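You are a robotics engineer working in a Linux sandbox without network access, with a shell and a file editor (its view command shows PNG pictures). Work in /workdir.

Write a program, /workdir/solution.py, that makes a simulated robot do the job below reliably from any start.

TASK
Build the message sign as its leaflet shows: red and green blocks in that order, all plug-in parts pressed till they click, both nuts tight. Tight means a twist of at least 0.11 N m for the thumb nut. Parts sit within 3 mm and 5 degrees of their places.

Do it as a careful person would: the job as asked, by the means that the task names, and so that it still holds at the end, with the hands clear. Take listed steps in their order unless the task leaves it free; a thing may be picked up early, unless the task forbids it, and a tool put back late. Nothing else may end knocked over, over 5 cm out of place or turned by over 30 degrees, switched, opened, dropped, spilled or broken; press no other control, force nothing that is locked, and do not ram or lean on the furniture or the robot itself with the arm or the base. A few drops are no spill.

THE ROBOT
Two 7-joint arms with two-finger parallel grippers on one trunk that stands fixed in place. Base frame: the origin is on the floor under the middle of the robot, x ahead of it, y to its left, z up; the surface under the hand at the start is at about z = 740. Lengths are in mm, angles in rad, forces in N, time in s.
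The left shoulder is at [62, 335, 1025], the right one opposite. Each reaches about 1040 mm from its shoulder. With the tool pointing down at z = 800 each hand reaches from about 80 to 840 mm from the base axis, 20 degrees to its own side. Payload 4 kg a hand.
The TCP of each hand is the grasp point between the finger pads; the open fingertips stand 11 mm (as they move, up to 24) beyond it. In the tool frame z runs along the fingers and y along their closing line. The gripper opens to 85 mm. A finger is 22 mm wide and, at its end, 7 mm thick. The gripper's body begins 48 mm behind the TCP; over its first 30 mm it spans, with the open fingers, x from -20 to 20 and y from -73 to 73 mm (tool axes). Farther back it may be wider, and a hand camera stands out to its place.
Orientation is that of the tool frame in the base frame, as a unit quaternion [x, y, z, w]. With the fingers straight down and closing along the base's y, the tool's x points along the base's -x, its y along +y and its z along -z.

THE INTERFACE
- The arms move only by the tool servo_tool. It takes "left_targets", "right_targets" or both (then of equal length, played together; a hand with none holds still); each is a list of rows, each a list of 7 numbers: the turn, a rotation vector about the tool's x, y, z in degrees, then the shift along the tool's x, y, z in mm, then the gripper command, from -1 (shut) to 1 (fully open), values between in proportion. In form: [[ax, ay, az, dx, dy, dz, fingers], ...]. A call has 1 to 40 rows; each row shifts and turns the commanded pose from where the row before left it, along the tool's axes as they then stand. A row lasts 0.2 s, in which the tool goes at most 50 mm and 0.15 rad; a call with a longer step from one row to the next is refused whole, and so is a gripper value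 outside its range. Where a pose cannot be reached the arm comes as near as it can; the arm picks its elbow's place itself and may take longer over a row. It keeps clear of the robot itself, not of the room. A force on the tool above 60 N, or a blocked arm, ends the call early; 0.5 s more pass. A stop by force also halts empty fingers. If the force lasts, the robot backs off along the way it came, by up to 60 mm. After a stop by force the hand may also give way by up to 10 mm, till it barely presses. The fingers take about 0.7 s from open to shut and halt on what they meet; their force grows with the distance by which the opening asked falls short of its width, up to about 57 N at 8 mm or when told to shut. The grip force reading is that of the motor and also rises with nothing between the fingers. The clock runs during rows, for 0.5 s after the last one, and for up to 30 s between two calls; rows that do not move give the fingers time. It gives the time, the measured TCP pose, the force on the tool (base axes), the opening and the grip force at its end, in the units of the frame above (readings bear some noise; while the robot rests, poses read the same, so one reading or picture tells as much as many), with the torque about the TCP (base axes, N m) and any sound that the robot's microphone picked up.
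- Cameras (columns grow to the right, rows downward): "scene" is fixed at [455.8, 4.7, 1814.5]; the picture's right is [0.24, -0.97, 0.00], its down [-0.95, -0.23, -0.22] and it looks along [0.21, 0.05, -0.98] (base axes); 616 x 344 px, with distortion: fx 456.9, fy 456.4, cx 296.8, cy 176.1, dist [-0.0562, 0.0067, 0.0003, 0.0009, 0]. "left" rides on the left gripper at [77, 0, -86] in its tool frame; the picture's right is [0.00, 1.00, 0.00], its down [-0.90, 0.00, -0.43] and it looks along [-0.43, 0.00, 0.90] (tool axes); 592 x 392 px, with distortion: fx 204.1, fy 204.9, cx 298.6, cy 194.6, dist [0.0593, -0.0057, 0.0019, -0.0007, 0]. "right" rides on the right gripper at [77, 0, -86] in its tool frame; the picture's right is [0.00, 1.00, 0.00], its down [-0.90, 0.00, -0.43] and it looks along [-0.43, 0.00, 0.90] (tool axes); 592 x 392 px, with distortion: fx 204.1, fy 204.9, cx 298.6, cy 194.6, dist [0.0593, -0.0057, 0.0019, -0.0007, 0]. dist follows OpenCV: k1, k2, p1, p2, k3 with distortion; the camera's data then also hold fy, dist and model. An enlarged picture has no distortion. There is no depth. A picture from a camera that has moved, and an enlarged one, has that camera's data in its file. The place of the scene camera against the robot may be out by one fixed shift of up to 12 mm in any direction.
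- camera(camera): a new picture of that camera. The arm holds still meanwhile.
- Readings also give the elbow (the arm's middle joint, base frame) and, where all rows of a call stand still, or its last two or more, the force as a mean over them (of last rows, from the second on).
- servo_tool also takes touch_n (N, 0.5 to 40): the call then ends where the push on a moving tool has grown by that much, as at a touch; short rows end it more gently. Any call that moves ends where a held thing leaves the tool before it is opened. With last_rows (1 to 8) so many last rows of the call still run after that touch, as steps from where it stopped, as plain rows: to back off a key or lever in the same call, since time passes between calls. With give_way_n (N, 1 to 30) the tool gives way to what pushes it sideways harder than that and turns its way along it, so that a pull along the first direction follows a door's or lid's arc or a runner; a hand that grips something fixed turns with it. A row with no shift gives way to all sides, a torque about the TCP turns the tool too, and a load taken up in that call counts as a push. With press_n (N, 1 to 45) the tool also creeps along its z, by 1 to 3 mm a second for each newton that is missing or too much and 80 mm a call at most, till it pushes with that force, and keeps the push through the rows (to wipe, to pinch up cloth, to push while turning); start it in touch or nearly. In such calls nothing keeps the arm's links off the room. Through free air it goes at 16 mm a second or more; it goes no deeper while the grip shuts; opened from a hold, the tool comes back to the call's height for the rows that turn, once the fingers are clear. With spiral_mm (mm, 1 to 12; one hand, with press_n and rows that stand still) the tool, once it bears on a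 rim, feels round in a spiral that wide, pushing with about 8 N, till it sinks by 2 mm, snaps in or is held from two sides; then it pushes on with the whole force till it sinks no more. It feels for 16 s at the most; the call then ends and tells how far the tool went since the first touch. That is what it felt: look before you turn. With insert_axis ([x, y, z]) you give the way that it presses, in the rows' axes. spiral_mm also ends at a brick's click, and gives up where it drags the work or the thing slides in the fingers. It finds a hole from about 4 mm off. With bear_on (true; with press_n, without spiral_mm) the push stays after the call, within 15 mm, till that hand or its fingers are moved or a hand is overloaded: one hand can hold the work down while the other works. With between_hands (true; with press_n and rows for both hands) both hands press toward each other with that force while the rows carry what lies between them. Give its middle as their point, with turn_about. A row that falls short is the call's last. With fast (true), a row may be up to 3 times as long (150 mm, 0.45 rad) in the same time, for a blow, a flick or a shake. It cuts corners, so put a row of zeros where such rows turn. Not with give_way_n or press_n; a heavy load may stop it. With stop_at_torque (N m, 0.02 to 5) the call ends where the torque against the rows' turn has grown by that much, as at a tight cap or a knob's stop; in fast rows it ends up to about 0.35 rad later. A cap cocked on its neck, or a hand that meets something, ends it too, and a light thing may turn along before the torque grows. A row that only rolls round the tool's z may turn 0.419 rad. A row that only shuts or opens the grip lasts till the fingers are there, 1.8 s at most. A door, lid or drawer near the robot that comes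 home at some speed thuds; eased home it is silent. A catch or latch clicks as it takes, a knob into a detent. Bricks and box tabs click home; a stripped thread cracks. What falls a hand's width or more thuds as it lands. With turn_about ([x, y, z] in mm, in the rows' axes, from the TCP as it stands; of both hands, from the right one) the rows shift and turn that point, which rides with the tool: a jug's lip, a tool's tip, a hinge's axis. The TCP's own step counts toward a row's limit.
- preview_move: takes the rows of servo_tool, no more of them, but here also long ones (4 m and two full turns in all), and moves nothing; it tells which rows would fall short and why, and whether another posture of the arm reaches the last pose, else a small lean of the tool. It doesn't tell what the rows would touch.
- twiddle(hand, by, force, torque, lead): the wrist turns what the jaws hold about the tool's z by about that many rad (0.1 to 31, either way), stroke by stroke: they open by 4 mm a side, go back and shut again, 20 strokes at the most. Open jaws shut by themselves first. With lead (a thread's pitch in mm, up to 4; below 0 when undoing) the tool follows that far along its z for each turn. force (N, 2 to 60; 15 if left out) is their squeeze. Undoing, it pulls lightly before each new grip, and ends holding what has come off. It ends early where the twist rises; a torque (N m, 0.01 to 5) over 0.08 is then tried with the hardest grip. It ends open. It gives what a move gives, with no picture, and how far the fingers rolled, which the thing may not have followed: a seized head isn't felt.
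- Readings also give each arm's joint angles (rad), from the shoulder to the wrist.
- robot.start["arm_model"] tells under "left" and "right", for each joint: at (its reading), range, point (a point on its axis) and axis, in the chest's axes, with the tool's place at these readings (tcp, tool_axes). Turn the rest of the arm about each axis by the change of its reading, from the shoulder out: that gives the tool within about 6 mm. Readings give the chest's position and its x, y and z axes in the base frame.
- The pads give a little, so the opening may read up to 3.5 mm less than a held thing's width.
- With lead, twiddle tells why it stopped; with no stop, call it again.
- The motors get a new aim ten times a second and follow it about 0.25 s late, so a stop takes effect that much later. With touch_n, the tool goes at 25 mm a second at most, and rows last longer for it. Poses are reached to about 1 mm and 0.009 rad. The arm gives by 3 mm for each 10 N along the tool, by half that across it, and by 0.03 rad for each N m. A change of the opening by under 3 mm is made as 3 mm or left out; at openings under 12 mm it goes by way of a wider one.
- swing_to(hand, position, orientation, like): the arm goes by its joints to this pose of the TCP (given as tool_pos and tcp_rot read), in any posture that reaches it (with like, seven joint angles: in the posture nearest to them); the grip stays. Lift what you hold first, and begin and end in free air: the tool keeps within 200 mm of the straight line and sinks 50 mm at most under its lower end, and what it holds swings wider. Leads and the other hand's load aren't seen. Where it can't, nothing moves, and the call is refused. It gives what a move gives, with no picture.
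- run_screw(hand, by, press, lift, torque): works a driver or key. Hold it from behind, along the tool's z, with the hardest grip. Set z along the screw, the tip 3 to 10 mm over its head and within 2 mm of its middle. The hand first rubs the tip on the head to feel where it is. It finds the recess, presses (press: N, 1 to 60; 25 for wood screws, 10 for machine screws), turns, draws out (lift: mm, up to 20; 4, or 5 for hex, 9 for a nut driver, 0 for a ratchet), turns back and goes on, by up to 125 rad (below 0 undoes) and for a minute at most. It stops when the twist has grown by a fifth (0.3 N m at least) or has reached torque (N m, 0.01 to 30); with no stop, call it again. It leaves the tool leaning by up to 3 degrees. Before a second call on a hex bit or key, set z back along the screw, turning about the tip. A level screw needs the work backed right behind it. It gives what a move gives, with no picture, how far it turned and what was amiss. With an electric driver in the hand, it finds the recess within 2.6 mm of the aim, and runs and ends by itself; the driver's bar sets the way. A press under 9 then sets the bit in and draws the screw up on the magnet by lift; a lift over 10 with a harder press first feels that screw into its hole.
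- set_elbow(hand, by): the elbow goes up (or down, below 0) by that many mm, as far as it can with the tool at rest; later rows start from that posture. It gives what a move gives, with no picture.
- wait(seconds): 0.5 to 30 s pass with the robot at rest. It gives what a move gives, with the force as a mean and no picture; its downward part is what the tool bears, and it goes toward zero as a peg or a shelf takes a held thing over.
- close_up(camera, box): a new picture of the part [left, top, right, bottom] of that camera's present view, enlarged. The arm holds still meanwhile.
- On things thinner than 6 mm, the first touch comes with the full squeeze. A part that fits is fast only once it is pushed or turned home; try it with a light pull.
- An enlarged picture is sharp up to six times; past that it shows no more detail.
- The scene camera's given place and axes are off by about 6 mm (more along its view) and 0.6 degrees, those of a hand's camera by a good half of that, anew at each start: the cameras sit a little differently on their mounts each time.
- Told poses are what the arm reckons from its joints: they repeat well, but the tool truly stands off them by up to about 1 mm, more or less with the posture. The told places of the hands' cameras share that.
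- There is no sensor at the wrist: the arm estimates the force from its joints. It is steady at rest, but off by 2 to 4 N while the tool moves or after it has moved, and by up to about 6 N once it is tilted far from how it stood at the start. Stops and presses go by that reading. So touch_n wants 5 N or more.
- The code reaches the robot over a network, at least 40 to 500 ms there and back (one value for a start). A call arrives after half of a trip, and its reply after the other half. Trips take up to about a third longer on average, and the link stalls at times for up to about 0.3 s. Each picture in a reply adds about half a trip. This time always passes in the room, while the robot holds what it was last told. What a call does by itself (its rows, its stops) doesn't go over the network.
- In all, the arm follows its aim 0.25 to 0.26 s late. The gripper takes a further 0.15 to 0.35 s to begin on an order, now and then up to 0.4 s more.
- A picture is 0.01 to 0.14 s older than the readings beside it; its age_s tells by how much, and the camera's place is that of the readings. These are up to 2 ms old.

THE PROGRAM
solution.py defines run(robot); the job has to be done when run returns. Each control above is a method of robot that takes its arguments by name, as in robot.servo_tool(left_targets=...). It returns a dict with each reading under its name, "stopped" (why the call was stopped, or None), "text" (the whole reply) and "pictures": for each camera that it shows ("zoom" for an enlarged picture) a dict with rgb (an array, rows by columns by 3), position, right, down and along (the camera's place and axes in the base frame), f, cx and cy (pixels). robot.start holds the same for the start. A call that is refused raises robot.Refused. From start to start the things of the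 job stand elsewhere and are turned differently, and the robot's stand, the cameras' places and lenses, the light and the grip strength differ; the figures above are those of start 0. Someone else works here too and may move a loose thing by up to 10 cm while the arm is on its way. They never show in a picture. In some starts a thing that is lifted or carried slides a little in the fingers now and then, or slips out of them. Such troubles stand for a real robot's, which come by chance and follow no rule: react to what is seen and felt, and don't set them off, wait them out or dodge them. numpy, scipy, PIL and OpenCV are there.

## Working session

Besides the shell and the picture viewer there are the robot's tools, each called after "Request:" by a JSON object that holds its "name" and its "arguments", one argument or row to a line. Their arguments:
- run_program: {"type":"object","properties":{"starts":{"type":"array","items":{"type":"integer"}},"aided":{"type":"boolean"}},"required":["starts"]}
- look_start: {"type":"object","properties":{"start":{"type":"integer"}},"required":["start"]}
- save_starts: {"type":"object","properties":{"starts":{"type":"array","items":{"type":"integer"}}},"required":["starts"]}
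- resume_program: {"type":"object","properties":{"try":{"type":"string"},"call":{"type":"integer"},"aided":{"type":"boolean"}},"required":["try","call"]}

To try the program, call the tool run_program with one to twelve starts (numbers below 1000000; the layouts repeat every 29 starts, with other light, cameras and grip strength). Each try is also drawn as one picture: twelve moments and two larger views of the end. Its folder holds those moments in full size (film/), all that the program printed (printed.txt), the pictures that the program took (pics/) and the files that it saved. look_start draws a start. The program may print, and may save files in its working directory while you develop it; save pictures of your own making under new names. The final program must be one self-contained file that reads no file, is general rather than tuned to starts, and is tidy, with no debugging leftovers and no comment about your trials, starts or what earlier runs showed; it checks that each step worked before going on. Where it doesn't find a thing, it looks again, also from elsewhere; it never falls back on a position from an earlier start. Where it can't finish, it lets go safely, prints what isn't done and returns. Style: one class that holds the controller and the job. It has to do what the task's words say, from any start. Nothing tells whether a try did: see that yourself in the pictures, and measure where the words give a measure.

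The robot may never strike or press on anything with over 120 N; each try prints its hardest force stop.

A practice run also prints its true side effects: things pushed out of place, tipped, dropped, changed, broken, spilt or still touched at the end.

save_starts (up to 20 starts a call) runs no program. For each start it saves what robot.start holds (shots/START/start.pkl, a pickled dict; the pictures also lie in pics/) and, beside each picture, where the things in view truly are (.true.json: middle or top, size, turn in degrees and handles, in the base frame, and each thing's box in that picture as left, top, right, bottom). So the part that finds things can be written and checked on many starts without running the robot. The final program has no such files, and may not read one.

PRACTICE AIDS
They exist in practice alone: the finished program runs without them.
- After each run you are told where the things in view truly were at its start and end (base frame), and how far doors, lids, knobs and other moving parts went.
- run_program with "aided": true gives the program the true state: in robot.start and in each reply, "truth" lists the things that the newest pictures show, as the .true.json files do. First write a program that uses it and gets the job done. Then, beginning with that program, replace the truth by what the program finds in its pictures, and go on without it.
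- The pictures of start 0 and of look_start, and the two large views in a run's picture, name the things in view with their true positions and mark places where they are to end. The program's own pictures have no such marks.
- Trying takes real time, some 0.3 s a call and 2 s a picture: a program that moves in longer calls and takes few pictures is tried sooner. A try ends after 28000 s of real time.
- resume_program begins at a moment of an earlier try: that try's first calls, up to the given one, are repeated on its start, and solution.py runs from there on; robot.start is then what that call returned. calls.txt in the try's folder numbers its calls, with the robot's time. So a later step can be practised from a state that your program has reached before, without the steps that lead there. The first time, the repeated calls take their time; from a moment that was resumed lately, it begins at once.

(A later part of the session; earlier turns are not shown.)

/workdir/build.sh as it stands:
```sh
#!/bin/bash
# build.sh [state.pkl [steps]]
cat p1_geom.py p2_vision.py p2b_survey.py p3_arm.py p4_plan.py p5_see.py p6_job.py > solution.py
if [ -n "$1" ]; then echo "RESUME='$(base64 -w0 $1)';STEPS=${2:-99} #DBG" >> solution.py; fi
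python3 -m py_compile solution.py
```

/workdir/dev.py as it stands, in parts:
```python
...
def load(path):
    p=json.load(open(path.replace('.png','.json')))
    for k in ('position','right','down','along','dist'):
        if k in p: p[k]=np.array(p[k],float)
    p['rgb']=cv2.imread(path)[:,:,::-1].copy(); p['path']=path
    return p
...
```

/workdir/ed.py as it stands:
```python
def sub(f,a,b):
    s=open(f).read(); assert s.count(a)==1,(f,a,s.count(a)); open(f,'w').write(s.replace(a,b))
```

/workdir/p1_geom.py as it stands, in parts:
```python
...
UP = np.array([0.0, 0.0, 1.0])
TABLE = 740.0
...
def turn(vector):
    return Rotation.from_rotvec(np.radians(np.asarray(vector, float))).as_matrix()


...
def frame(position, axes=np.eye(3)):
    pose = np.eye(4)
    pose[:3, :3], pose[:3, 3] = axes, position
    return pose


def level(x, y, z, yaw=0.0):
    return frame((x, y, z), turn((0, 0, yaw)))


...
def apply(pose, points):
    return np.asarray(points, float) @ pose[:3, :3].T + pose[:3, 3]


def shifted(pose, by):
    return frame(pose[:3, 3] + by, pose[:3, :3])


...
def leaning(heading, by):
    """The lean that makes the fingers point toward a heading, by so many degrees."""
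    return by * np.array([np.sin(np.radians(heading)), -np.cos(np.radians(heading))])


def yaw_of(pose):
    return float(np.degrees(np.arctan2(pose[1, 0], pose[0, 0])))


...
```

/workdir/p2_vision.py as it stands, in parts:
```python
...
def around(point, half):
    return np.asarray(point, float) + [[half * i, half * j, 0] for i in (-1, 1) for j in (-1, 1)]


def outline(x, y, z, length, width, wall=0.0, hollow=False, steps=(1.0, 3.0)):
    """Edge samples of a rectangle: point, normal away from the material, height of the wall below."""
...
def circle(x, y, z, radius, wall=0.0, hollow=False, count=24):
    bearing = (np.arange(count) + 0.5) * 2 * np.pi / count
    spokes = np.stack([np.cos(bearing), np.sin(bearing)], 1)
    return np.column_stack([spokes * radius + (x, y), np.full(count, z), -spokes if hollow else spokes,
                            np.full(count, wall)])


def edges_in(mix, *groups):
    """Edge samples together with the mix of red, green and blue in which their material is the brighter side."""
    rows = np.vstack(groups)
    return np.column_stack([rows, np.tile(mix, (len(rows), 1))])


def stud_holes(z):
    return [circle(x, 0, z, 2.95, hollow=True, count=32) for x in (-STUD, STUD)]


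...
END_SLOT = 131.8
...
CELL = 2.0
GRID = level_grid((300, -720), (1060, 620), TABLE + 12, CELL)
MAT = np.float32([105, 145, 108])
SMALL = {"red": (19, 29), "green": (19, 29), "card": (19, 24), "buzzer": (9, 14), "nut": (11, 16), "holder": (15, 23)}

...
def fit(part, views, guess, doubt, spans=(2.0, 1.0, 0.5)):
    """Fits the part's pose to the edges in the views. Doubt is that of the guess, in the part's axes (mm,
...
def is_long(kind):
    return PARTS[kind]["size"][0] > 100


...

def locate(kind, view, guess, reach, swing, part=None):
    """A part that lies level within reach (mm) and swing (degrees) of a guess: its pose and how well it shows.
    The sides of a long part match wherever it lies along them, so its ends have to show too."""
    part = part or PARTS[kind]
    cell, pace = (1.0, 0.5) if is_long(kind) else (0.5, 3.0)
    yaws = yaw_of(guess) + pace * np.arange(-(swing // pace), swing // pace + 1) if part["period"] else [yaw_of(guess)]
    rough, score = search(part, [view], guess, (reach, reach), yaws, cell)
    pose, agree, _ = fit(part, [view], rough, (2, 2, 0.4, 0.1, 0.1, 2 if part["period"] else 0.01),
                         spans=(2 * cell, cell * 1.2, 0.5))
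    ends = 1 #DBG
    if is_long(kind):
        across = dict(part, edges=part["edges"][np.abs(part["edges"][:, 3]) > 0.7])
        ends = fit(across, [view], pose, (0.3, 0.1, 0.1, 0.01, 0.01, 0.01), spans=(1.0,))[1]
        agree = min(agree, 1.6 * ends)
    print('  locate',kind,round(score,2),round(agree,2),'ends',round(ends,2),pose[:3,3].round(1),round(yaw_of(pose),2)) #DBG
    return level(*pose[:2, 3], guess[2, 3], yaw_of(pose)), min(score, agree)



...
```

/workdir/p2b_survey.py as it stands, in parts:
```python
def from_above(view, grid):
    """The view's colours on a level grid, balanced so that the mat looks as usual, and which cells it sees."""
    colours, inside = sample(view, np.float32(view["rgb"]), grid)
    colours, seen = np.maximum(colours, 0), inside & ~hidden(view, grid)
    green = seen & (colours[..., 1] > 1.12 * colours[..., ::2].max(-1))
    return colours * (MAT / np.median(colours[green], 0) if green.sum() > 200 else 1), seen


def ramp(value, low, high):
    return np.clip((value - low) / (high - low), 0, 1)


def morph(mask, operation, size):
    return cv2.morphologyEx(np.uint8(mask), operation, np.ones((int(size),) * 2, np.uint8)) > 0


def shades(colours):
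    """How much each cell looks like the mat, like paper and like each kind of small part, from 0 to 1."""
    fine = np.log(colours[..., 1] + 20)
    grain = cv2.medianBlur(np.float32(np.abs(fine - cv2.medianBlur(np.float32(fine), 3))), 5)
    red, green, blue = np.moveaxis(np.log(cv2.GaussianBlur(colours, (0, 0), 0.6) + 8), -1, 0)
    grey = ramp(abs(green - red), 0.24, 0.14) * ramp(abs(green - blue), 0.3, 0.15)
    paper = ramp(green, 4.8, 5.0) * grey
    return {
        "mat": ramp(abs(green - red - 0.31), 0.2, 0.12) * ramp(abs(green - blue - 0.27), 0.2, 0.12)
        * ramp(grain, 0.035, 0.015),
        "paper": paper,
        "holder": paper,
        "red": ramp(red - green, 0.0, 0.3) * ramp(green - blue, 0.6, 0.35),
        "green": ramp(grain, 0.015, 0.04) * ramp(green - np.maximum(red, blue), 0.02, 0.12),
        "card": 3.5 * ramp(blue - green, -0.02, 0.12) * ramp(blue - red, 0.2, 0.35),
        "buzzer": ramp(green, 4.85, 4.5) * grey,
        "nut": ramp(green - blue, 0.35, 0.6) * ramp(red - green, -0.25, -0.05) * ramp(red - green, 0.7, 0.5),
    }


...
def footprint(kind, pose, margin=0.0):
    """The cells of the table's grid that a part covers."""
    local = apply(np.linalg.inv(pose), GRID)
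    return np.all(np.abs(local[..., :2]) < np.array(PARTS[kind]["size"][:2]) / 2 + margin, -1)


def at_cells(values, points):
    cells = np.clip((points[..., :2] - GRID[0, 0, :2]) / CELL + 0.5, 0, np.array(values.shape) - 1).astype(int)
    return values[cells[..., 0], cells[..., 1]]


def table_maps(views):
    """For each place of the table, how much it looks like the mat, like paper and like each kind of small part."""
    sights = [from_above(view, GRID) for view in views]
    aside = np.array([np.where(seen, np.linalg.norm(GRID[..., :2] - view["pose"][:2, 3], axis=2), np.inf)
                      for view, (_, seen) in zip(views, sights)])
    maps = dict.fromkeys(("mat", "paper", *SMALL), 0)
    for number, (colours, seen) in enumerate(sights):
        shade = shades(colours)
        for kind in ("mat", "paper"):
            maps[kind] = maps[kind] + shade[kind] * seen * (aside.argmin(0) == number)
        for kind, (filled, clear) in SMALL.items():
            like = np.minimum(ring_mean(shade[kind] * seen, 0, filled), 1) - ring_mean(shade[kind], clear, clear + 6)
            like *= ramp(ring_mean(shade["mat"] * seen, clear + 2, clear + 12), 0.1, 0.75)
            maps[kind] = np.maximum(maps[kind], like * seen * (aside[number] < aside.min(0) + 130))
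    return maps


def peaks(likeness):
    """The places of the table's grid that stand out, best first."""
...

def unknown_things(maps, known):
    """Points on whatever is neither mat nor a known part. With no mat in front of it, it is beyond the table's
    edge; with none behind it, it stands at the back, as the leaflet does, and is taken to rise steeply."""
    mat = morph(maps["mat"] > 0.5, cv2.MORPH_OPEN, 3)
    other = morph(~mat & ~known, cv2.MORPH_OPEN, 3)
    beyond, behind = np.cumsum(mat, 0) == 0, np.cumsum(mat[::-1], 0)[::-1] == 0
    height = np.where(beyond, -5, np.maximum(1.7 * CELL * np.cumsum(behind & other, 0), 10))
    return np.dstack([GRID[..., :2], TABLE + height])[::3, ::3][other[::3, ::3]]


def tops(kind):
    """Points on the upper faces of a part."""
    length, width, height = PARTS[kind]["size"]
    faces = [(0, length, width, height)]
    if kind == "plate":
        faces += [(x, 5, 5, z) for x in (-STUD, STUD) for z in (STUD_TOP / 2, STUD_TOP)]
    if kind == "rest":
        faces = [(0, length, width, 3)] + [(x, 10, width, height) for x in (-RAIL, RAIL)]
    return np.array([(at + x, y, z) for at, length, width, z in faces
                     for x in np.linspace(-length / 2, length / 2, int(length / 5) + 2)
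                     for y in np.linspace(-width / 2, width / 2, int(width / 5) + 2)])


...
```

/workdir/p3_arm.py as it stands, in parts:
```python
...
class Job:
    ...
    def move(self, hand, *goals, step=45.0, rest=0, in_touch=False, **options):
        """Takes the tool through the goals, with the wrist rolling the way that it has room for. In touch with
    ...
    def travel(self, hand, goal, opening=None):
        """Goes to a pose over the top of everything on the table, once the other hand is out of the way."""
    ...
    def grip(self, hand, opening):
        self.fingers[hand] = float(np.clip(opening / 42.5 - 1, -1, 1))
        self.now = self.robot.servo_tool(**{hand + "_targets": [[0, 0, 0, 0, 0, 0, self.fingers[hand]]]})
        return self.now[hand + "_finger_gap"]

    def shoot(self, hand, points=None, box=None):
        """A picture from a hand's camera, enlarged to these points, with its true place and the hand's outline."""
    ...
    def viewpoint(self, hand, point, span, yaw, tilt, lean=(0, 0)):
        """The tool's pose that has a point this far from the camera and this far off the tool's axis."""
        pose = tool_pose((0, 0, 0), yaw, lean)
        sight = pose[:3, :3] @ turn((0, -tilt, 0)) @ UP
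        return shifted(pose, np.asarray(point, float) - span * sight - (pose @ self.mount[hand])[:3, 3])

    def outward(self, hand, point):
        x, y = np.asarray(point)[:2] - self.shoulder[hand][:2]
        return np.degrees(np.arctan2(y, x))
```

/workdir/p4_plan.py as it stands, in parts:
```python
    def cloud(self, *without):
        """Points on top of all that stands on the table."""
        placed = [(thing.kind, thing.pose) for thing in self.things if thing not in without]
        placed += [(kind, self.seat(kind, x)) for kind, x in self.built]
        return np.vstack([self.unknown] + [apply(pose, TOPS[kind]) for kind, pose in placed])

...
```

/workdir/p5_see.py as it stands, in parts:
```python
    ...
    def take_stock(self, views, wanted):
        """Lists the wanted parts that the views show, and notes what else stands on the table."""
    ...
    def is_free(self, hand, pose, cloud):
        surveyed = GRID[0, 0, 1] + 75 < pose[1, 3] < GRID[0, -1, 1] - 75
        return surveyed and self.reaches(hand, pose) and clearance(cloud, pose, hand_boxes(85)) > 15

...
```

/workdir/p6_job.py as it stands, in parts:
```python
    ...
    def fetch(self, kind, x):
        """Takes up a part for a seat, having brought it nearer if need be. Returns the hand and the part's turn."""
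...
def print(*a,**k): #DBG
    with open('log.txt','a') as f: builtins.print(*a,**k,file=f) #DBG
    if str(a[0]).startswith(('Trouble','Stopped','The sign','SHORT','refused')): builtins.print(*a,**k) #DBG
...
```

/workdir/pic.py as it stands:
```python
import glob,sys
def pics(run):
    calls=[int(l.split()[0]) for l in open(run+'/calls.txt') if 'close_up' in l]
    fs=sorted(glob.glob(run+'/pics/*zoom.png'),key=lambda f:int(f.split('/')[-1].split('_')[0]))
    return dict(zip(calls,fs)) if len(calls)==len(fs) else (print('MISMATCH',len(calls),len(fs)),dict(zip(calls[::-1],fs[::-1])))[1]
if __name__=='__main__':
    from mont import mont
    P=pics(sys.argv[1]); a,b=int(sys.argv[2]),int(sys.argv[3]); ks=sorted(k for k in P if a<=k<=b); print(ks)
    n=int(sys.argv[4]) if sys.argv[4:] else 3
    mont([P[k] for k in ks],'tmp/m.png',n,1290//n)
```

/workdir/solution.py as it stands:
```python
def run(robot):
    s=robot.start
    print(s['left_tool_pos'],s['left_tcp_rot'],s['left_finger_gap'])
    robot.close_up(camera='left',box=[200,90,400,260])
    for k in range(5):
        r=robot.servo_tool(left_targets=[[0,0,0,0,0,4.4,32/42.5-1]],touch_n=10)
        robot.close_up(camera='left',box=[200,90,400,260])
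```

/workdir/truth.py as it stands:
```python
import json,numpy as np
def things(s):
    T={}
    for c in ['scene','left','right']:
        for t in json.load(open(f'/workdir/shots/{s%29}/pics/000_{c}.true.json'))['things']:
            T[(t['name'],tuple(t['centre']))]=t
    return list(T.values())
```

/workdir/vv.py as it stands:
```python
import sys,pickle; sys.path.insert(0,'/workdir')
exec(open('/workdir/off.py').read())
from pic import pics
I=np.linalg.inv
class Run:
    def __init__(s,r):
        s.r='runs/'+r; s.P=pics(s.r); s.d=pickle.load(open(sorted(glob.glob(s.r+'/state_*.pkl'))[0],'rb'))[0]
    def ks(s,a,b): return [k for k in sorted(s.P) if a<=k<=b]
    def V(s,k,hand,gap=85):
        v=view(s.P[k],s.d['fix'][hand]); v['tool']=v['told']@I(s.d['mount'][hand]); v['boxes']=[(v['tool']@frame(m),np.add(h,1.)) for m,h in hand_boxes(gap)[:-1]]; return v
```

View /workdir/runs/048_start114/film.png

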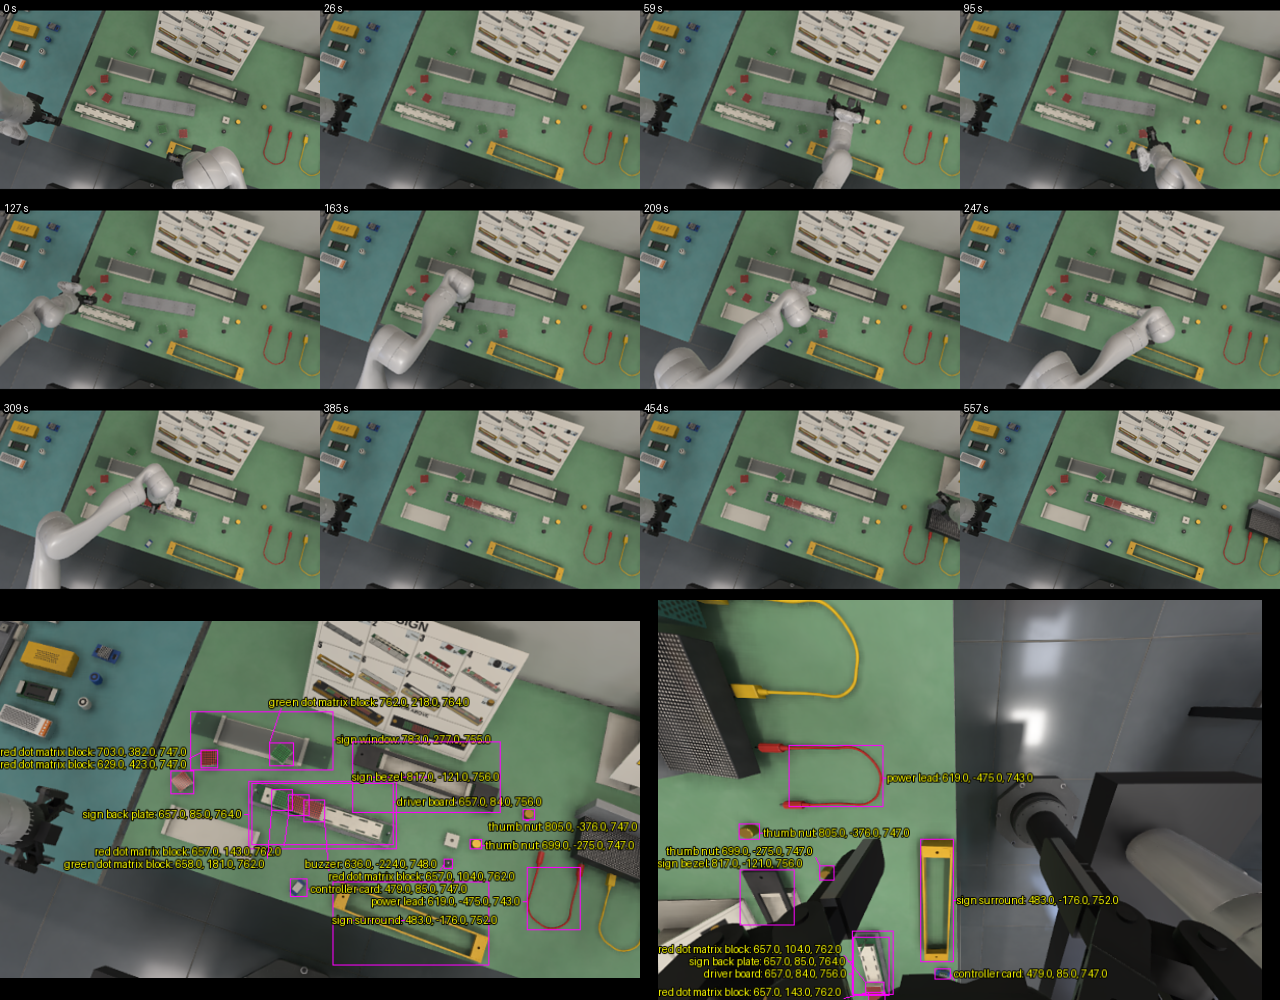

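```bash
cd /workdir && cat > tmp/sv.py <<'E'
exec(open('/workdir/vv.py').read())
def scan(r,first=0):
    R=Run(r); ks=[k for k in sorted(R.P) if k>=first][:7]
    return R,[R.V(k,'right' if i<4 else 'left') for i,k in enumerate(ks)]
def mosaic(views):
    sights=[from_above(v,GRID) for v in views]
    aside=np.array([np.where(seen,np.linalg.norm(GRID[...,:2]-v['pose'][:2,3],axis=2),np.inf) for v,(_,seen) in zip(views,sights)])
    im=sum(c*(s*(aside.argmin(0)==n))[...,None] for n,(c,s) in enumerate(sights))
    return np.uint8(np.clip(im,0,255))
if __name__=='__main__':
    out=[]
    for r in sys.argv[1:]:
        R,vs=scan(r); im=mosaic(vs); U=R.d['unknown']
        for p in U:
            i,j=((p[:2]-GRID[0,0,:2])/CELL).astype(int)
            if p[2]>740: im[i,j]=(255,0,0) if p[2]>751 else (255,255,0)
        out.append(im[::-1,::-1,::-1])
    cv2.imwrite('tmp/m.png',np.vstack([np.hstack(out[i:i+2]) for i in range(0,len(out),2)]))
E
./px tmp/sv.py 048_start114 048_start112 048_start117 048_start111 048_start113 048_start115
```

```text
(no output)
```

View /workdir/tmp/m.png

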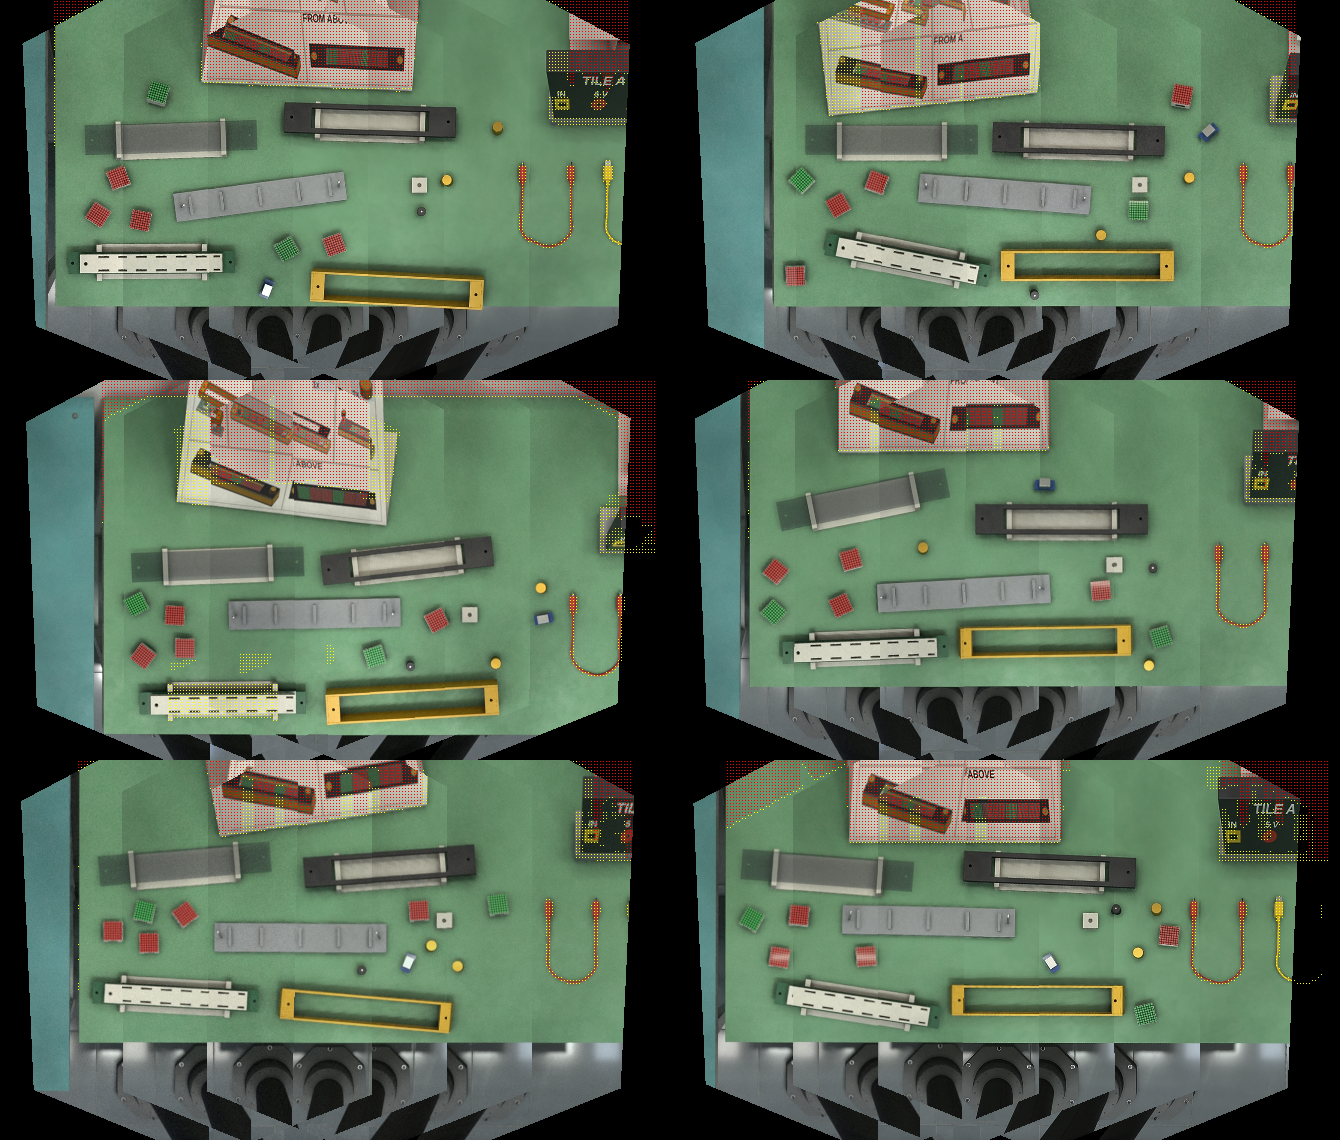

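```bash
cd /workdir && python3 - <<'E'
import json,glob
seen={}
for s in range(29):
    for f in glob.glob(f'shots/{s}/**/*.true.json',recursive=True):
        t=json.load(open(f)); L=t if isinstance(t,list) else t.get('things',t)
        for x in L:
            if not any(k in x['name'] for k in('block','nut','card','buzzer','sign ','board','rest')): seen.setdefault(x['name'],{})[s]=x
for k,v in seen.items(): print(k,len(v),{a:b for a,b in list(v.values())[0].items() if a!='name'})
E
grep -h -o "test stand[^;]*" runs/*/printed.txt | head -3; ls shots | head -40 | tr '\n' ' '
```

```text
0 1 10 11 12 13 14 15 16 17 18 19 2 20 21 22 23 24 25 26 27 28 3 4 5 6 7 8 9 
```

```bash
cd /workdir && python3 pic.py runs/048_start114 1 14 3; sed -n 1,3p tmp/plan.py | cut -c1-200; wc -l tmp/plan.py
```

```text
[6, 8, 10, 12]
import sys,pickle,time; sys.path.insert(0,'/workdir')
exec(open('/workdir/solution.py').read())
from truth import things; print=builtins.print
44 tmp/plan.py
```

View /workdir/tmp/m.png

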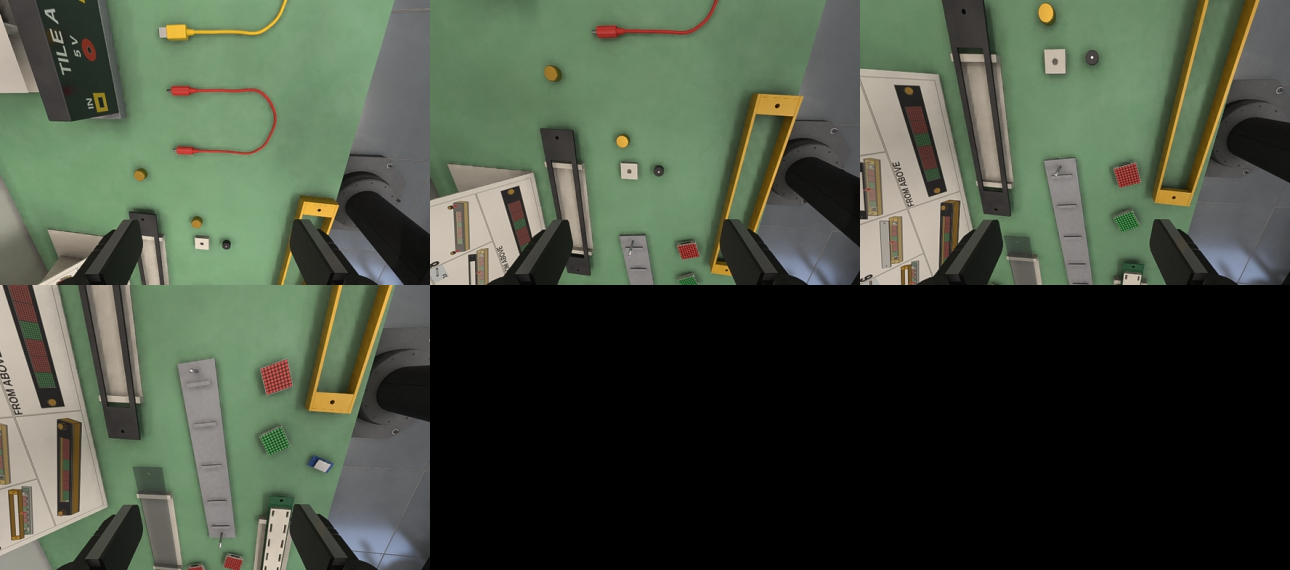

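```bash
cd /workdir && mkdir -p tmp/bak && cp p*.py tmp/bak/ && ./px - <<'E'
from ed import sub
f='p2b_survey.py'
sub(f,'''        "paper": paper,
''','''        "paper": paper,
        "dark": ramp(green, 4.5, 4.2),
''')
sub(f,'''dict.fromkeys(("mat", "paper", *SMALL), 0)''','''dict.fromkeys((*GROUNDS, *SMALL), 0)''')
sub(f,'''for kind in ("mat", "paper"):''','''for kind in GROUNDS:''')
sub('p2_vision.py','''SMALL = {''','''GROUNDS = ("mat", "paper", "dark")
SMALL = {''')
s=open(f).read()
a=s.index('def unknown_things'); b=s.index('def tops')
s=s[:a]+'''def unknown_things(maps, known):
    """Points on whatever is neither mat nor a known part. With no mat in front of it, it is beyond the table's
    edge. What is bulky and has no mat behind it stands at the back: the leaflet slopes up, a dark panel is upright."""
    mat, paper, dark = (maps[ground] > 0.5 for ground in GROUNDS)
    mat = morph(mat & ~dark, cv2.MORPH_OPEN, 3)
    other = morph(~mat & ~known, cv2.MORPH_OPEN, 3)
    beyond, behind = np.cumsum(mat, 0) == 0, np.cumsum(mat[::-1], 0)[::-1] == 0
    bulky = morph(morph(other & ~beyond, cv2.MORPH_CLOSE, 5), cv2.MORPH_OPEN, 15)
    labels = cv2.connectedComponents(np.uint8(bulky))[1]
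    standing = np.isin(labels, labels[bulky & behind])
    upright = standing & morph(dark, cv2.MORPH_DILATE, 15) & ~morph(paper, cv2.MORPH_DILATE, 25)
    height = np.where(beyond, -5, np.maximum(1.7 * CELL * np.cumsum(standing, 0), np.where(upright, 150, 10)))
    return np.dstack([GRID[..., :2], TABLE + height])[::3, ::3][other[::3, ::3]]


'''+s[b:]
open(f,'w').write(s)
E
./build.sh; cat tmp/plan.py | sed -n 4,20p | cut -c1-220; cat > tmp/sv2.py <<'E'
import sys; sys.path.insert(0,'/workdir')
__name__='x'; exec(open('/workdir/tmp/sv.py').read()); exec(open('/workdir/solution.py').read()); print=lambda *a,**k: None
def job(R):
    j=Job.__new__(Job); j.__dict__.update(R.d); j.things=[]; j.pulled={}; j.built=[]; j.plate=None; j.doubtful=[]; return j
out=[]
for r in sys.argv[1:]:
    R,vs=scan(r); im=mosaic(vs); j=job(R)
    for i,v in enumerate(vs): v['hand']='right' if i<4 else 'left'
    j.take_stock(vs,['plate','board','surround','window','bezel','buzzer','card','nut','nut']+['red']*4+['green']*2)
    for p in j.unknown:
        a,b=((p[:2]-GRID[0,0,:2])/CELL).astype(int)
        if p[2]>740: im[a:a+2,b:b+2]=(0,0,255) if p[2]==890 else (255,0,0) if p[2]>751 else (255,255,0)
    out.append(cv2.resize(im[:90:-1,::-1,::-1],None,fx=.66,fy=.66,interpolation=cv2.INTER_AREA))
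cv2.imwrite('tmp/m.png',np.vstack([np.hstack(out[i:i+3]) for i in range(0,len(out),3)]))
E
./px tmp/sv2.py 048_start{103,109,111,112,113,114,115,116,117,118} 043_start{101,102,104,105,106,107,108,110}
```

```text
np.set_printoptions(suppress=True,precision=0,linewidth=170)
N={'red':'red dot','green':'green dot','card':'controller','buzzer':'buzzer','nut':'thumb','surround':'sign sur','plate':'sign back','board':'driver','bezel':'sign bez','window':'sign win'}
class R: pass
class Dry(Job):
    def inspect(s,t): pass
    def pick(s,t,g):
        s.things.remove(t); s.held[g.hand]=t; s.grasp=g
        if g.merit<3: s.out.append(f'{t.kind}~{g.merit:.1f}')
    def put_down(s,p):
        t=s.held.pop(s.grasp.hand); p=p@spin(-s.grasp.yaw); s.out.append(f'[{t.kind}{t.pose[:2,3]}>{p[:2,3]}]' if t.kind=='plate' else f'[{t.kind}]'); t.pose=p; s.things.append(t)
    def drag(s,rest,hand,tool,path): goal=path[-1]; s.out.append(f'drag{(goal-rest.pose)[:2,3]}L{lean_of(tool):.0f}'); rest.pose=goal
    def install(s,k,x): h,_=s.fetch(k,x); s.held.pop(h)
def make(s,noise=0):
    rng=np.random.default_rng(noise)
    r=R(); r.start=pickle.load(open(f'/workdir/shots/{s}/start.pkl','rb')); j=Dry(r); j.out=[]
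    unk=[np.zeros((0,3))]
    for t in things(s):
```

View /workdir/tmp/m.png

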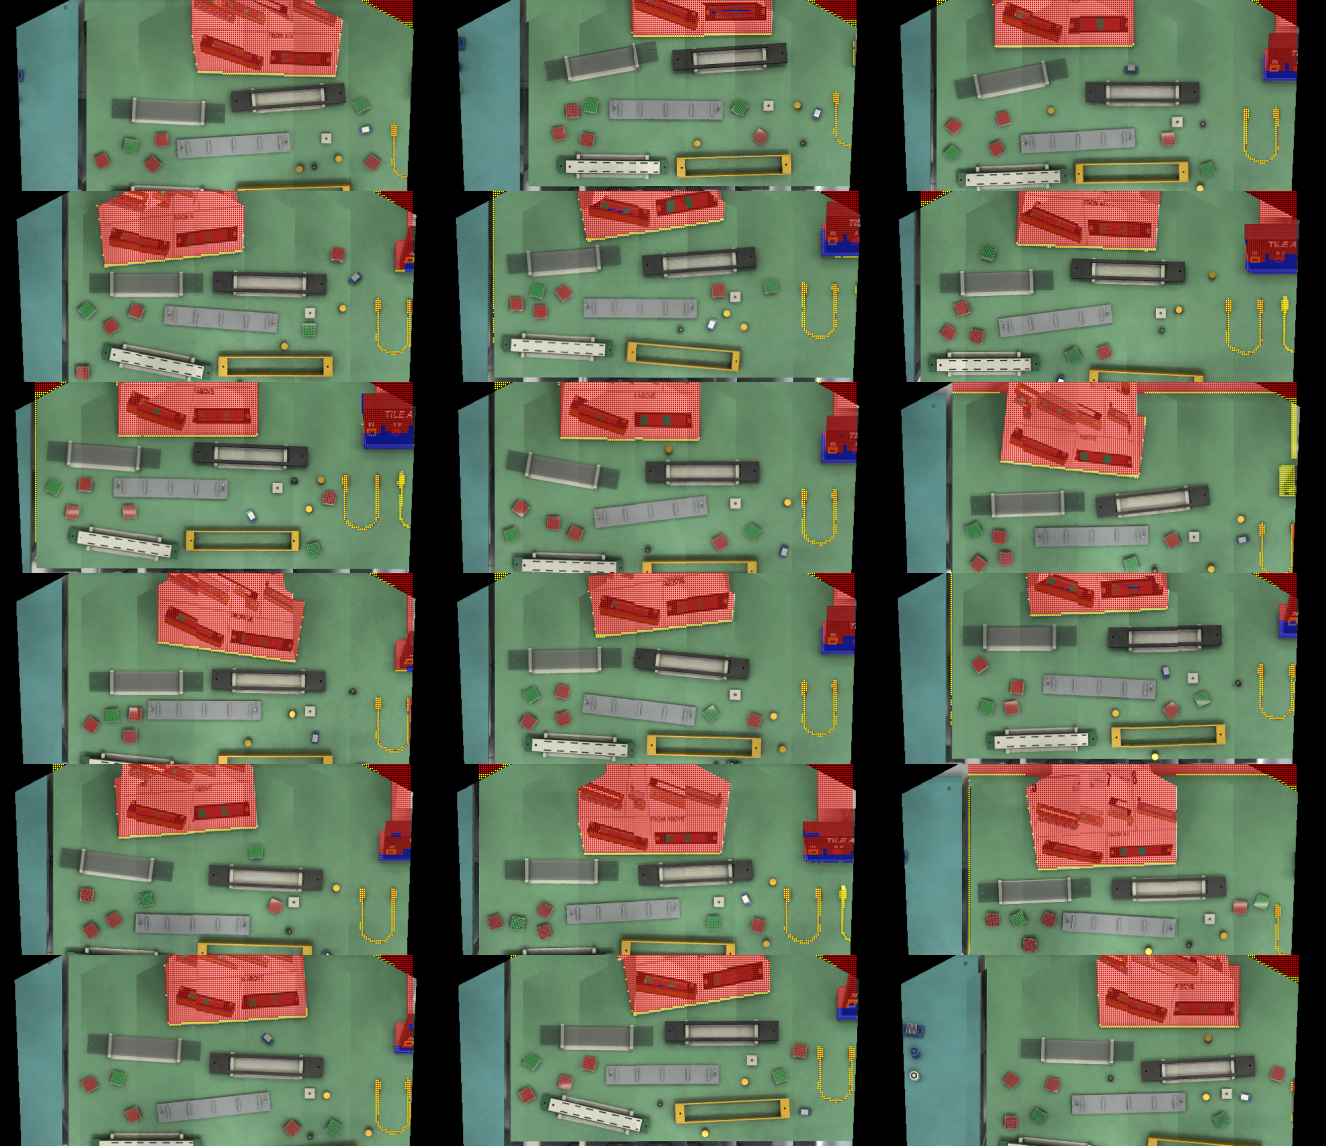

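```bash
cd /workdir && ./px - <<'E'
from ed import sub
f='p2b_survey.py'
sub(f,'''        * ramp(grain, 0.035, 0.015),''','''        * ramp(grain, 0.035, 0.015) * (1 - dark),''')
sub(f,'''        "dark": ramp(green, 4.5, 4.2),
''','''        "dark": dark,
''')
sub(f,'''    paper = ramp(green, 4.8, 5.0) * grey
''','''    paper, dark = ramp(green, 4.8, 5.0) * grey, ramp(green, 4.5, 4.2)
''')
sub(f,"morph(mat & ~dark, cv2.MORPH_OPEN, 3)","morph(mat, cv2.MORPH_OPEN, 3)")
sub(f,"~morph(paper, cv2.MORPH_DILATE, 25)","~morph(paper, cv2.MORPH_DILATE, 31)")
E
./build.sh; cat truth.py; cat > tmp/sv3.py <<'E'
import sys; sys.path.insert(0,'/workdir')
__name__='x'; exec(open('/workdir/tmp/sv.py').read()); exec(open('/workdir/solution.py').read()); print=lambda *a,**k: None
from truth import things
N={'red':'red dot','green':'green dot','card':'controller','buzzer':'buzzer','nut':'thumb'}
def job(R):
    j=Job.__new__(Job); j.__dict__.update(R.d); j.things=[]; j.pulled={}; j.built=[]; j.plate=None; j.doubtful=[]; return j
for r in sys.argv[1:]:
    r=r.split('/')[-1]
    R,vs=scan(r); j=job(R); T=things(int(r.split('start')[1])%29)
    for i,v in enumerate(vs): v['hand']='right' if i<4 else 'left'
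    maps=j.take_stock(vs,['plate','board','surround','window','bezel']); o=[]
    taken=sum(footprint(t.kind,t.pose,4) for t in j.things if is_long(t.kind) and t.kind!='rest')>0
    for k,n in N.items():
        tp=np.array([t['middle'][:2] if 'middle' in t else t['mid'][:2] for t in T if t['name'].startswith(n) and 'holder' not in t['name']])
        L=maps[k]*~taken; tr=[];fa=[]
        for p in peaks(L):
            v=at_cells(L,p); (tr if np.linalg.norm(tp-p,axis=1).min()<25 else fa).append((round(float(v),2),*p.astype(int).tolist()))
        o.append(f"{k} {min(tr)[0] if tr else None}{'' if len(tr)==len(tp) else '!'} {max(fa) if fa else ''}")
    builtins.print(r[4:],' | '.join(o))
E
./px tmp/sv3.py runs/048_* runs/043_* 2>&1 | tail -24
```

```text
import json,numpy as np
def things(s):
    T={}
    for c in ['scene','left','right']:
        for t in json.load(open(f'/workdir/shots/{s%29}/pics/000_{c}.true.json'))['things']:
            T[(t['name'],tuple(t['centre']))]=t
    return list(T.values())
Traceback (most recent call last):
  File "/workdir/tmp/sv3.py", line 14, in <module>
    tp=np.array([t['middle'][:2] if 'middle' in t else t['mid'][:2] for t in T if t['name'].startswith(n) and 'holder' not in t['name']])
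                                                       ~^^^^^^^
KeyError: 'mid'
```

```bash
cd /workdir && sed -i "s/t\['middle'\]\[:2\] if 'middle' in t else t\['mid'\]\[:2\]/t['centre'][:2]/" tmp/sv3.py && ./px tmp/sv3.py runs/048_* runs/043_* 2>&1 | tail -24
```

```text
start103 red 0.99 (0.39, 660, -578) | green 0.99  | card 0.74 (0.36, 668, -520) | buzzer 0.82 (0.34, 492, 372) | nut 0.96 (0.44, 434, -196)
start109 red 0.97 (0.41, 758, -578) | green 0.99  | card 0.83 (0.4, 686, -506) | buzzer 0.82 (0.34, 924, -412) | nut 0.98 (0.37, 524, -188)
start111 red 0.99 (0.41, 710, -478) | green 1.0  | card 1.0 (0.51, 844, -108) | buzzer 0.77 (0.36, 818, -540) | nut 0.98 (0.37, 504, -58)
start112 red 0.98 (0.41, 710, -528) | green 0.96  | card 1.0 (0.52, 778, -434) | buzzer 0.62 (0.33, 492, 420) | nut 0.99 (0.33, 498, -126)
start113 red 0.99 (0.43, 758, -574) | green 0.98  | card 0.97 (0.4, 626, -188) | buzzer 0.73 (0.46, 866, -542) | nut 0.98 (0.31, 520, -188)
start114 red 0.99 (0.42, 710, -430) | green 0.99  | card 1.0 (0.58, 506, 72) | buzzer 0.82 (0.44, 816, -492) | nut 0.99 (0.82, 712, -596)
start115 red 0.94 (0.42, 758, -430) | green 0.97  | card 0.52 (0.37, 628, -162) | buzzer 0.84 (0.49, 864, -494) | nut 0.99 (0.79, 762, -598)
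start116 red 0.99 (0.42, 710, -478) | green 0.97  | card 0.96 (0.49, 570, -434) | buzzer 0.8 (0.41, 820, -540) | nut 0.98 
start117 red 0.99 (0.42, 608, -526) | green 0.96  | card 0.82 (0.38, 584, -498) | buzzer 0.7 (0.34, 502, 420) | nut 0.98 (0.39, 382, -130)
start118 red 0.51 (0.4, 660, -528) | green 0.99  | card 0.88 (0.41, 590, -338) | buzzer 0.79 (0.35, 494, 420) | nut 0.98 (0.35, 448, -148)
start101 red 0.99 (0.42, 710, -574) | green 1.0  | card 0.71 (0.31, 488, -240) | buzzer 0.74 (0.4, 818, -542) | nut 0.99 (0.35, 506, -70)
start102 red 0.99 (0.42, 762, -526) | green 0.97  | card 0.96 (0.3, 728, -238) | buzzer 0.83 (0.35, 866, -588) | nut 0.8 (0.28, 534, -262)
start103 red 0.99 (0.42, 660, -578) | green 0.99  | card 0.76 (0.37, 668, -520) | buzzer 0.84 (0.34, 490, 372) | nut 0.98 (0.44, 434, -198)
start104 red 0.99 (0.42, 660, -478) | green 1.0  | card 1.0 (0.45, 494, -354) | buzzer 0.84 (0.31, 878, -560) | nut 0.97 (0.49, 458, -76)
start105 red 0.99 (0.43, 660, -426) | green 1.0  | card 0.58 (0.31, 620, -314) | buzzer 0.77 (0.43, 876, -484) | nut 0.99 (0.85, 662, -596)
start106 red 0.98 (0.4, 610, -576) | green 0.96  | card 0.28  | buzzer 0.81 (0.3, 774, -266) | nut 0.98 (0.44, 392, -184)
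start107 red 0.54 (0.39, 660, -526) | green 1.0  | card 1.0 (0.51, 784, -216) | buzzer 0.84 (0.34, 494, 418) | nut 0.97 
start108 red 0.98 (0.42, 760, -528) | green 1.0  | card 0.86 (0.39, 584, -512) | buzzer 0.77 (0.37, 866, -590) | nut 0.98 (0.26, 620, -258)
start109 red 0.98 (0.39, 760, -578) | green 0.99  | card 0.83 (0.41, 686, -506) | buzzer 0.83 (0.35, 902, -88) | nut 0.96 (0.36, 524, -188)
start110 red 0.99  | green 1.0  | card 0.58 (0.35, 624, -506) | buzzer 0.85 (0.29, 512, 324) | nut 0.97 (0.41, 432, -370)
```

```bash
cd /workdir && cat > tmp/ck.py <<'E'
exec(open('/workdir/vv.py').read()); import builtins,re; P=builtins.print; print=lambda *a,**k: None
rows=[]
for r in sys.argv[1:]:
    r=r.split('/')[-1]; R=Run(r); log=open(R.r+'/log.txt').read()
    S=sorted((int(f.split('_')[-1][:-4]),f) for f in glob.glob(R.r+'/state_*.pkl'))
    last=0
    for n,f in S:
        d=pickle.load(open(f,'rb'))[0]
        if len(d['built'])==last: continue
        last=len(d['built']); kind=d['built'][-1][0]
        if kind not in('board','surround','window','bezel'): continue
        hand=re.findall(r'lower %s (\w+)'%kind,log)[-1]
        v=R.V(n,hand); seat=d['sign']@level(0,0,PARTS[kind]['seat']); part=PARTS[kind]
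        pose,agree,_=fit(part,[v],seat,(2,2,2,1,1,2),spans=(3,2,1,.5))
        e=part['edges']
        ends=[fit(dict(part,edges=e[e[:,0]*s>125]),[v],pose,(.3,.3,.1,.01,.01,.01),spans=(1.,))[1] for s in(-1,1)]
        rows.append((kind,r[4:],round(agree,2),np.round(ends,2).tolist()))
for k in('board','surround','window','bezel'): P(k,' '.join(f"{r[1][5:]}:{r[2]}{r[3]}" for r in sorted(rows,key=lambda r:min(r[3])) if r[0]==k))
E
./px tmp/ck.py runs/048_* runs/043_*
```

```text
board 111:0.98[0.97, 1.0] 103:0.98[0.99, 1.0] 109:0.99[0.99, 1.0] 118:0.99[0.99, 1.0] 106:0.98[0.99, 1.0] 107:0.97[0.99, 1.0] 112:0.97[1.0, 1.0] 113:0.98[1.0, 1.0] 114:0.99[1.0, 1.0] 115:0.99[1.0, 1.0] 116:0.99[1.0, 1.0] 101:0.99[1.0, 1.0] 102:0.98[1.0, 1.0] 103:0.99[1.0, 1.0] 104:0.99[1.0, 1.0] 105:0.99[1.0, 1.0] 108:0.99[1.0, 1.0] 109:0.99[1.0, 1.0] 110:0.99[1.0, 1.0]
surround 113:0.81[0.66, 0.86] 104:0.8[0.72, 0.91] 107:0.82[0.89, 0.73] 106:0.81[0.74, 0.91] 116:0.8[0.88, 0.76] 105:0.62[0.77, 0.8] 108:0.78[0.86, 0.79] 101:0.82[0.82, 0.92] 102:0.76[0.87, 0.82] 111:0.81[0.88, 0.85] 103:0.84[0.87, 0.93] 118:0.86[0.87, 0.92] 115:0.86[0.88, 0.92] 103:0.81[0.88, 0.89] 110:0.84[0.88, 0.9] 109:0.86[0.89, 0.93]
window 115:0.58[0.64, 0.64] 113:0.6[0.67, 0.7] 103:0.63[0.68, 0.74] 118:0.62[0.68, 0.72] 101:0.66[0.68, 0.79] 102:0.62[0.68, 0.69] 103:0.62[0.69, 0.7] 107:0.62[0.7, 0.69] 111:0.63[0.7, 0.76] 116:0.61[0.7, 0.7] 110:0.66[0.7, 0.8] 104:0.68[0.71, 0.8] 108:0.68[0.72, 0.76] 105:0.7[0.73, 0.83] 109:0.63[0.75, 0.75] 106:0.65[0.75, 0.76]
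bezel 103:0.53[0.22, 0.93] 104:0.77[0.93, 0.93] 108:0.84[1.0, 0.96] 109:0.85[1.0, 1.0] 111:0.8[1.0, 1.0] 113:0.73[1.0, 1.0] 115:0.85[1.0, 1.0] 116:0.73[1.0, 1.0] 118:0.85[1.0, 1.0] 101:0.84[1.0, 1.0] 102:0.86[1.0, 1.0] 103:0.86[1.0, 1.0] 105:0.83[1.0, 1.0] 106:0.72[1.0, 1.0] 107:0.86[1.0, 1.0] 110:0.85[1.0, 1.0]
```

```bash
cd /workdir && ./px - <<'E'
from ed import sub
f='p2_vision.py'
sub(f,'''def stud_holes(z):''','''def tipped(edges, pose):
    """The edge samples of a part that is tipped to a pose, as samples of a level one."""
    normals = edges[:, 3:5] @ (pose[1::-1, 1::-1] * [[1, -1], [-1, 1]]).T
    return np.column_stack([apply(pose, edges[:, :3]), normals / np.linalg.norm(normals, axis=1)[:, None], edges[:, 5:]])


def toppled_buzzer(tilt, height, *marks):
    """The buzzer as a part of its own that lies with its top tilted toward +x and its middle at a height."""
    upright = frame((0, 0, height), turn((0, tilt, 0))) @ frame((0, 0, -10.25))
    lower, upper = circle(0, 0, 5.5, 9, count=40), circle(0, 0, 15, 9, count=40)
    rims = tipped(edges_in((0, -1, 0), lower[lower[:, 0] < 0], upper[upper[:, 0] > 0]), upright)
    if tilt == 90:
        rise = np.abs(rims[:, 2] - height)
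        rims[:, 2], rims[:, 5] = height + rise, 2 * rise
    sides = outline(0, 0, height, 9.5 * np.sin(np.radians(tilt)), 18, steps=(99, 0.7))
    return dict(size=(20, 18, 18), width=18, tips=4, lies=0, period=360, upright=upright,
                edges=np.vstack([rims, edges_in((0, -1, 0), sides), *(mark(upright) for mark in marks)]))


def stud_holes(z):''')
sub(f,'''def locate(kind, view''','''def agreement(part, views, pose, chosen):
    """The share of some of a part's edges that the views show where a pose has them."""
    doubt = (0.3, 0.2, 0.1, 0.01, 0.01, 0.01)
    return fit(dict(part, edges=part["edges"][chosen]), views, pose, doubt, spans=(1.0,))[1]


def locate(kind, view''')
sub(f,'''        across = dict(part, edges=part["edges"][np.abs(part["edges"][:, 3]) > 0.7])
        ends = fit(across, [view], pose, (0.3, 0.1, 0.1, 0.01, 0.01, 0.01), spans=(1.0,))[1]
        agree = min(agree, 1.6 * ends)
''','''        agree = min(agree, 1.6 * agreement(part, [view], pose, np.abs(part["edges"][:, 3]) > 0.7))
''')
sub(f,"    ends = 1 #DBG\n","")
sub(f,"'ends',round(ends,2),","")
E
grep -n "hollow=True, count=32))),$" p2_vision.py
```

```text
99:                                  circle(0, 0, 15, 1.5, hollow=True, count=32))),
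```

```bash
cd /workdir && grep "== step" runs/048_start111/log.txt | tr '\n' ';'; grep stock runs/048_start111/log.txt | tail -1 | cut -c1-700; cat > tmp/exp1.py <<'E'

def exp(self):
    hand,_=self.fetch('buzzer',END_SLOT); th=self.held[hand]; home=th.pose
    tool=np.linalg.inv(self.hold[hand]); yaw=yaw_of(self.aim[hand]@self.hold[hand])
    goal=level(*home[:3,3],yaw)@frame((0,0,2.5),turn((0,-25,0)))
    self.move(hand,shifted(goal,20*UP)@tool); self.move(hand,goal@tool,step=4)
    self.held={}; self.grip(hand,50); self.rise(hand,850)
    p=home[:3,3]+9*UP; print('yaw',yaw,p)
    for span,y,tilt,lean in ((185,180,15,(0,0)),(185,270,15,(0,0)),(140,180,25,leaning(0,0)),(150,180+self.outward(hand,p),-5,leaning(self.outward(hand,p),45)),(150,270,40,(0,0)),(150,90,40,(0,0))):
        v=self.viewpoint(hand,p,span,y,tilt,lean)
        if self.is_free(hand,v,self.cloud()): self.travel(hand,v,85); self.shoot(hand,around(p,25))
    raise SystemExit
Job.next_step=exp
E
N=$(grep "== step buzzer" runs/048_start111/log.txt | head -1 | awk '{print $NF}'); echo $N; ./build.sh runs/048_start111/state_$N.pkl; cat tmp/exp1.py >> solution.py
```

```text
== step plate 0 t 139 call 62;== step board 0 t 159 call 64;== step green 96 t 194 call 86;== step red 58 t 246 call 112;== step red 19 t 287 call 140;== step green -19 t 325 call 167;== step red -58 t 369 call 196;== step red -96 t 406 call 224;== step buzzer 132 t 454 call 254;== step card -132 t 535 call 305;== step surround 0 t 611 call 354;== step window 0 t 646 call 378;== step bezel 0 t 709 call 414;== step nut 158 t 781 call 461;== step nut -158 t 1004 call 495;stock [('surround', 539, -134, 92), ('plate', 632, 32, 93), ('board', 522, 229, 92), ('rest', 522, 229, 92), ('bezel', 776, -166, 90), ('rest', 776, -166, 90), ('window',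 816, 234, 102), ('rest', 816, 234, 102), ('red', 699, 257, 18), ('red', 675, 407, 48), ('red', 638, -243, 6), ('red', 608, 277, 24), ('green', 594, 411, 48), ('green', 544, -363, 18), ('card', 853, -131, 0), ('buzzer', 682, -346, 0), ('nut', 722, 114, 0), ('nut', 490, -340, 0), ('holder', 690, -270, 0)]
254
```

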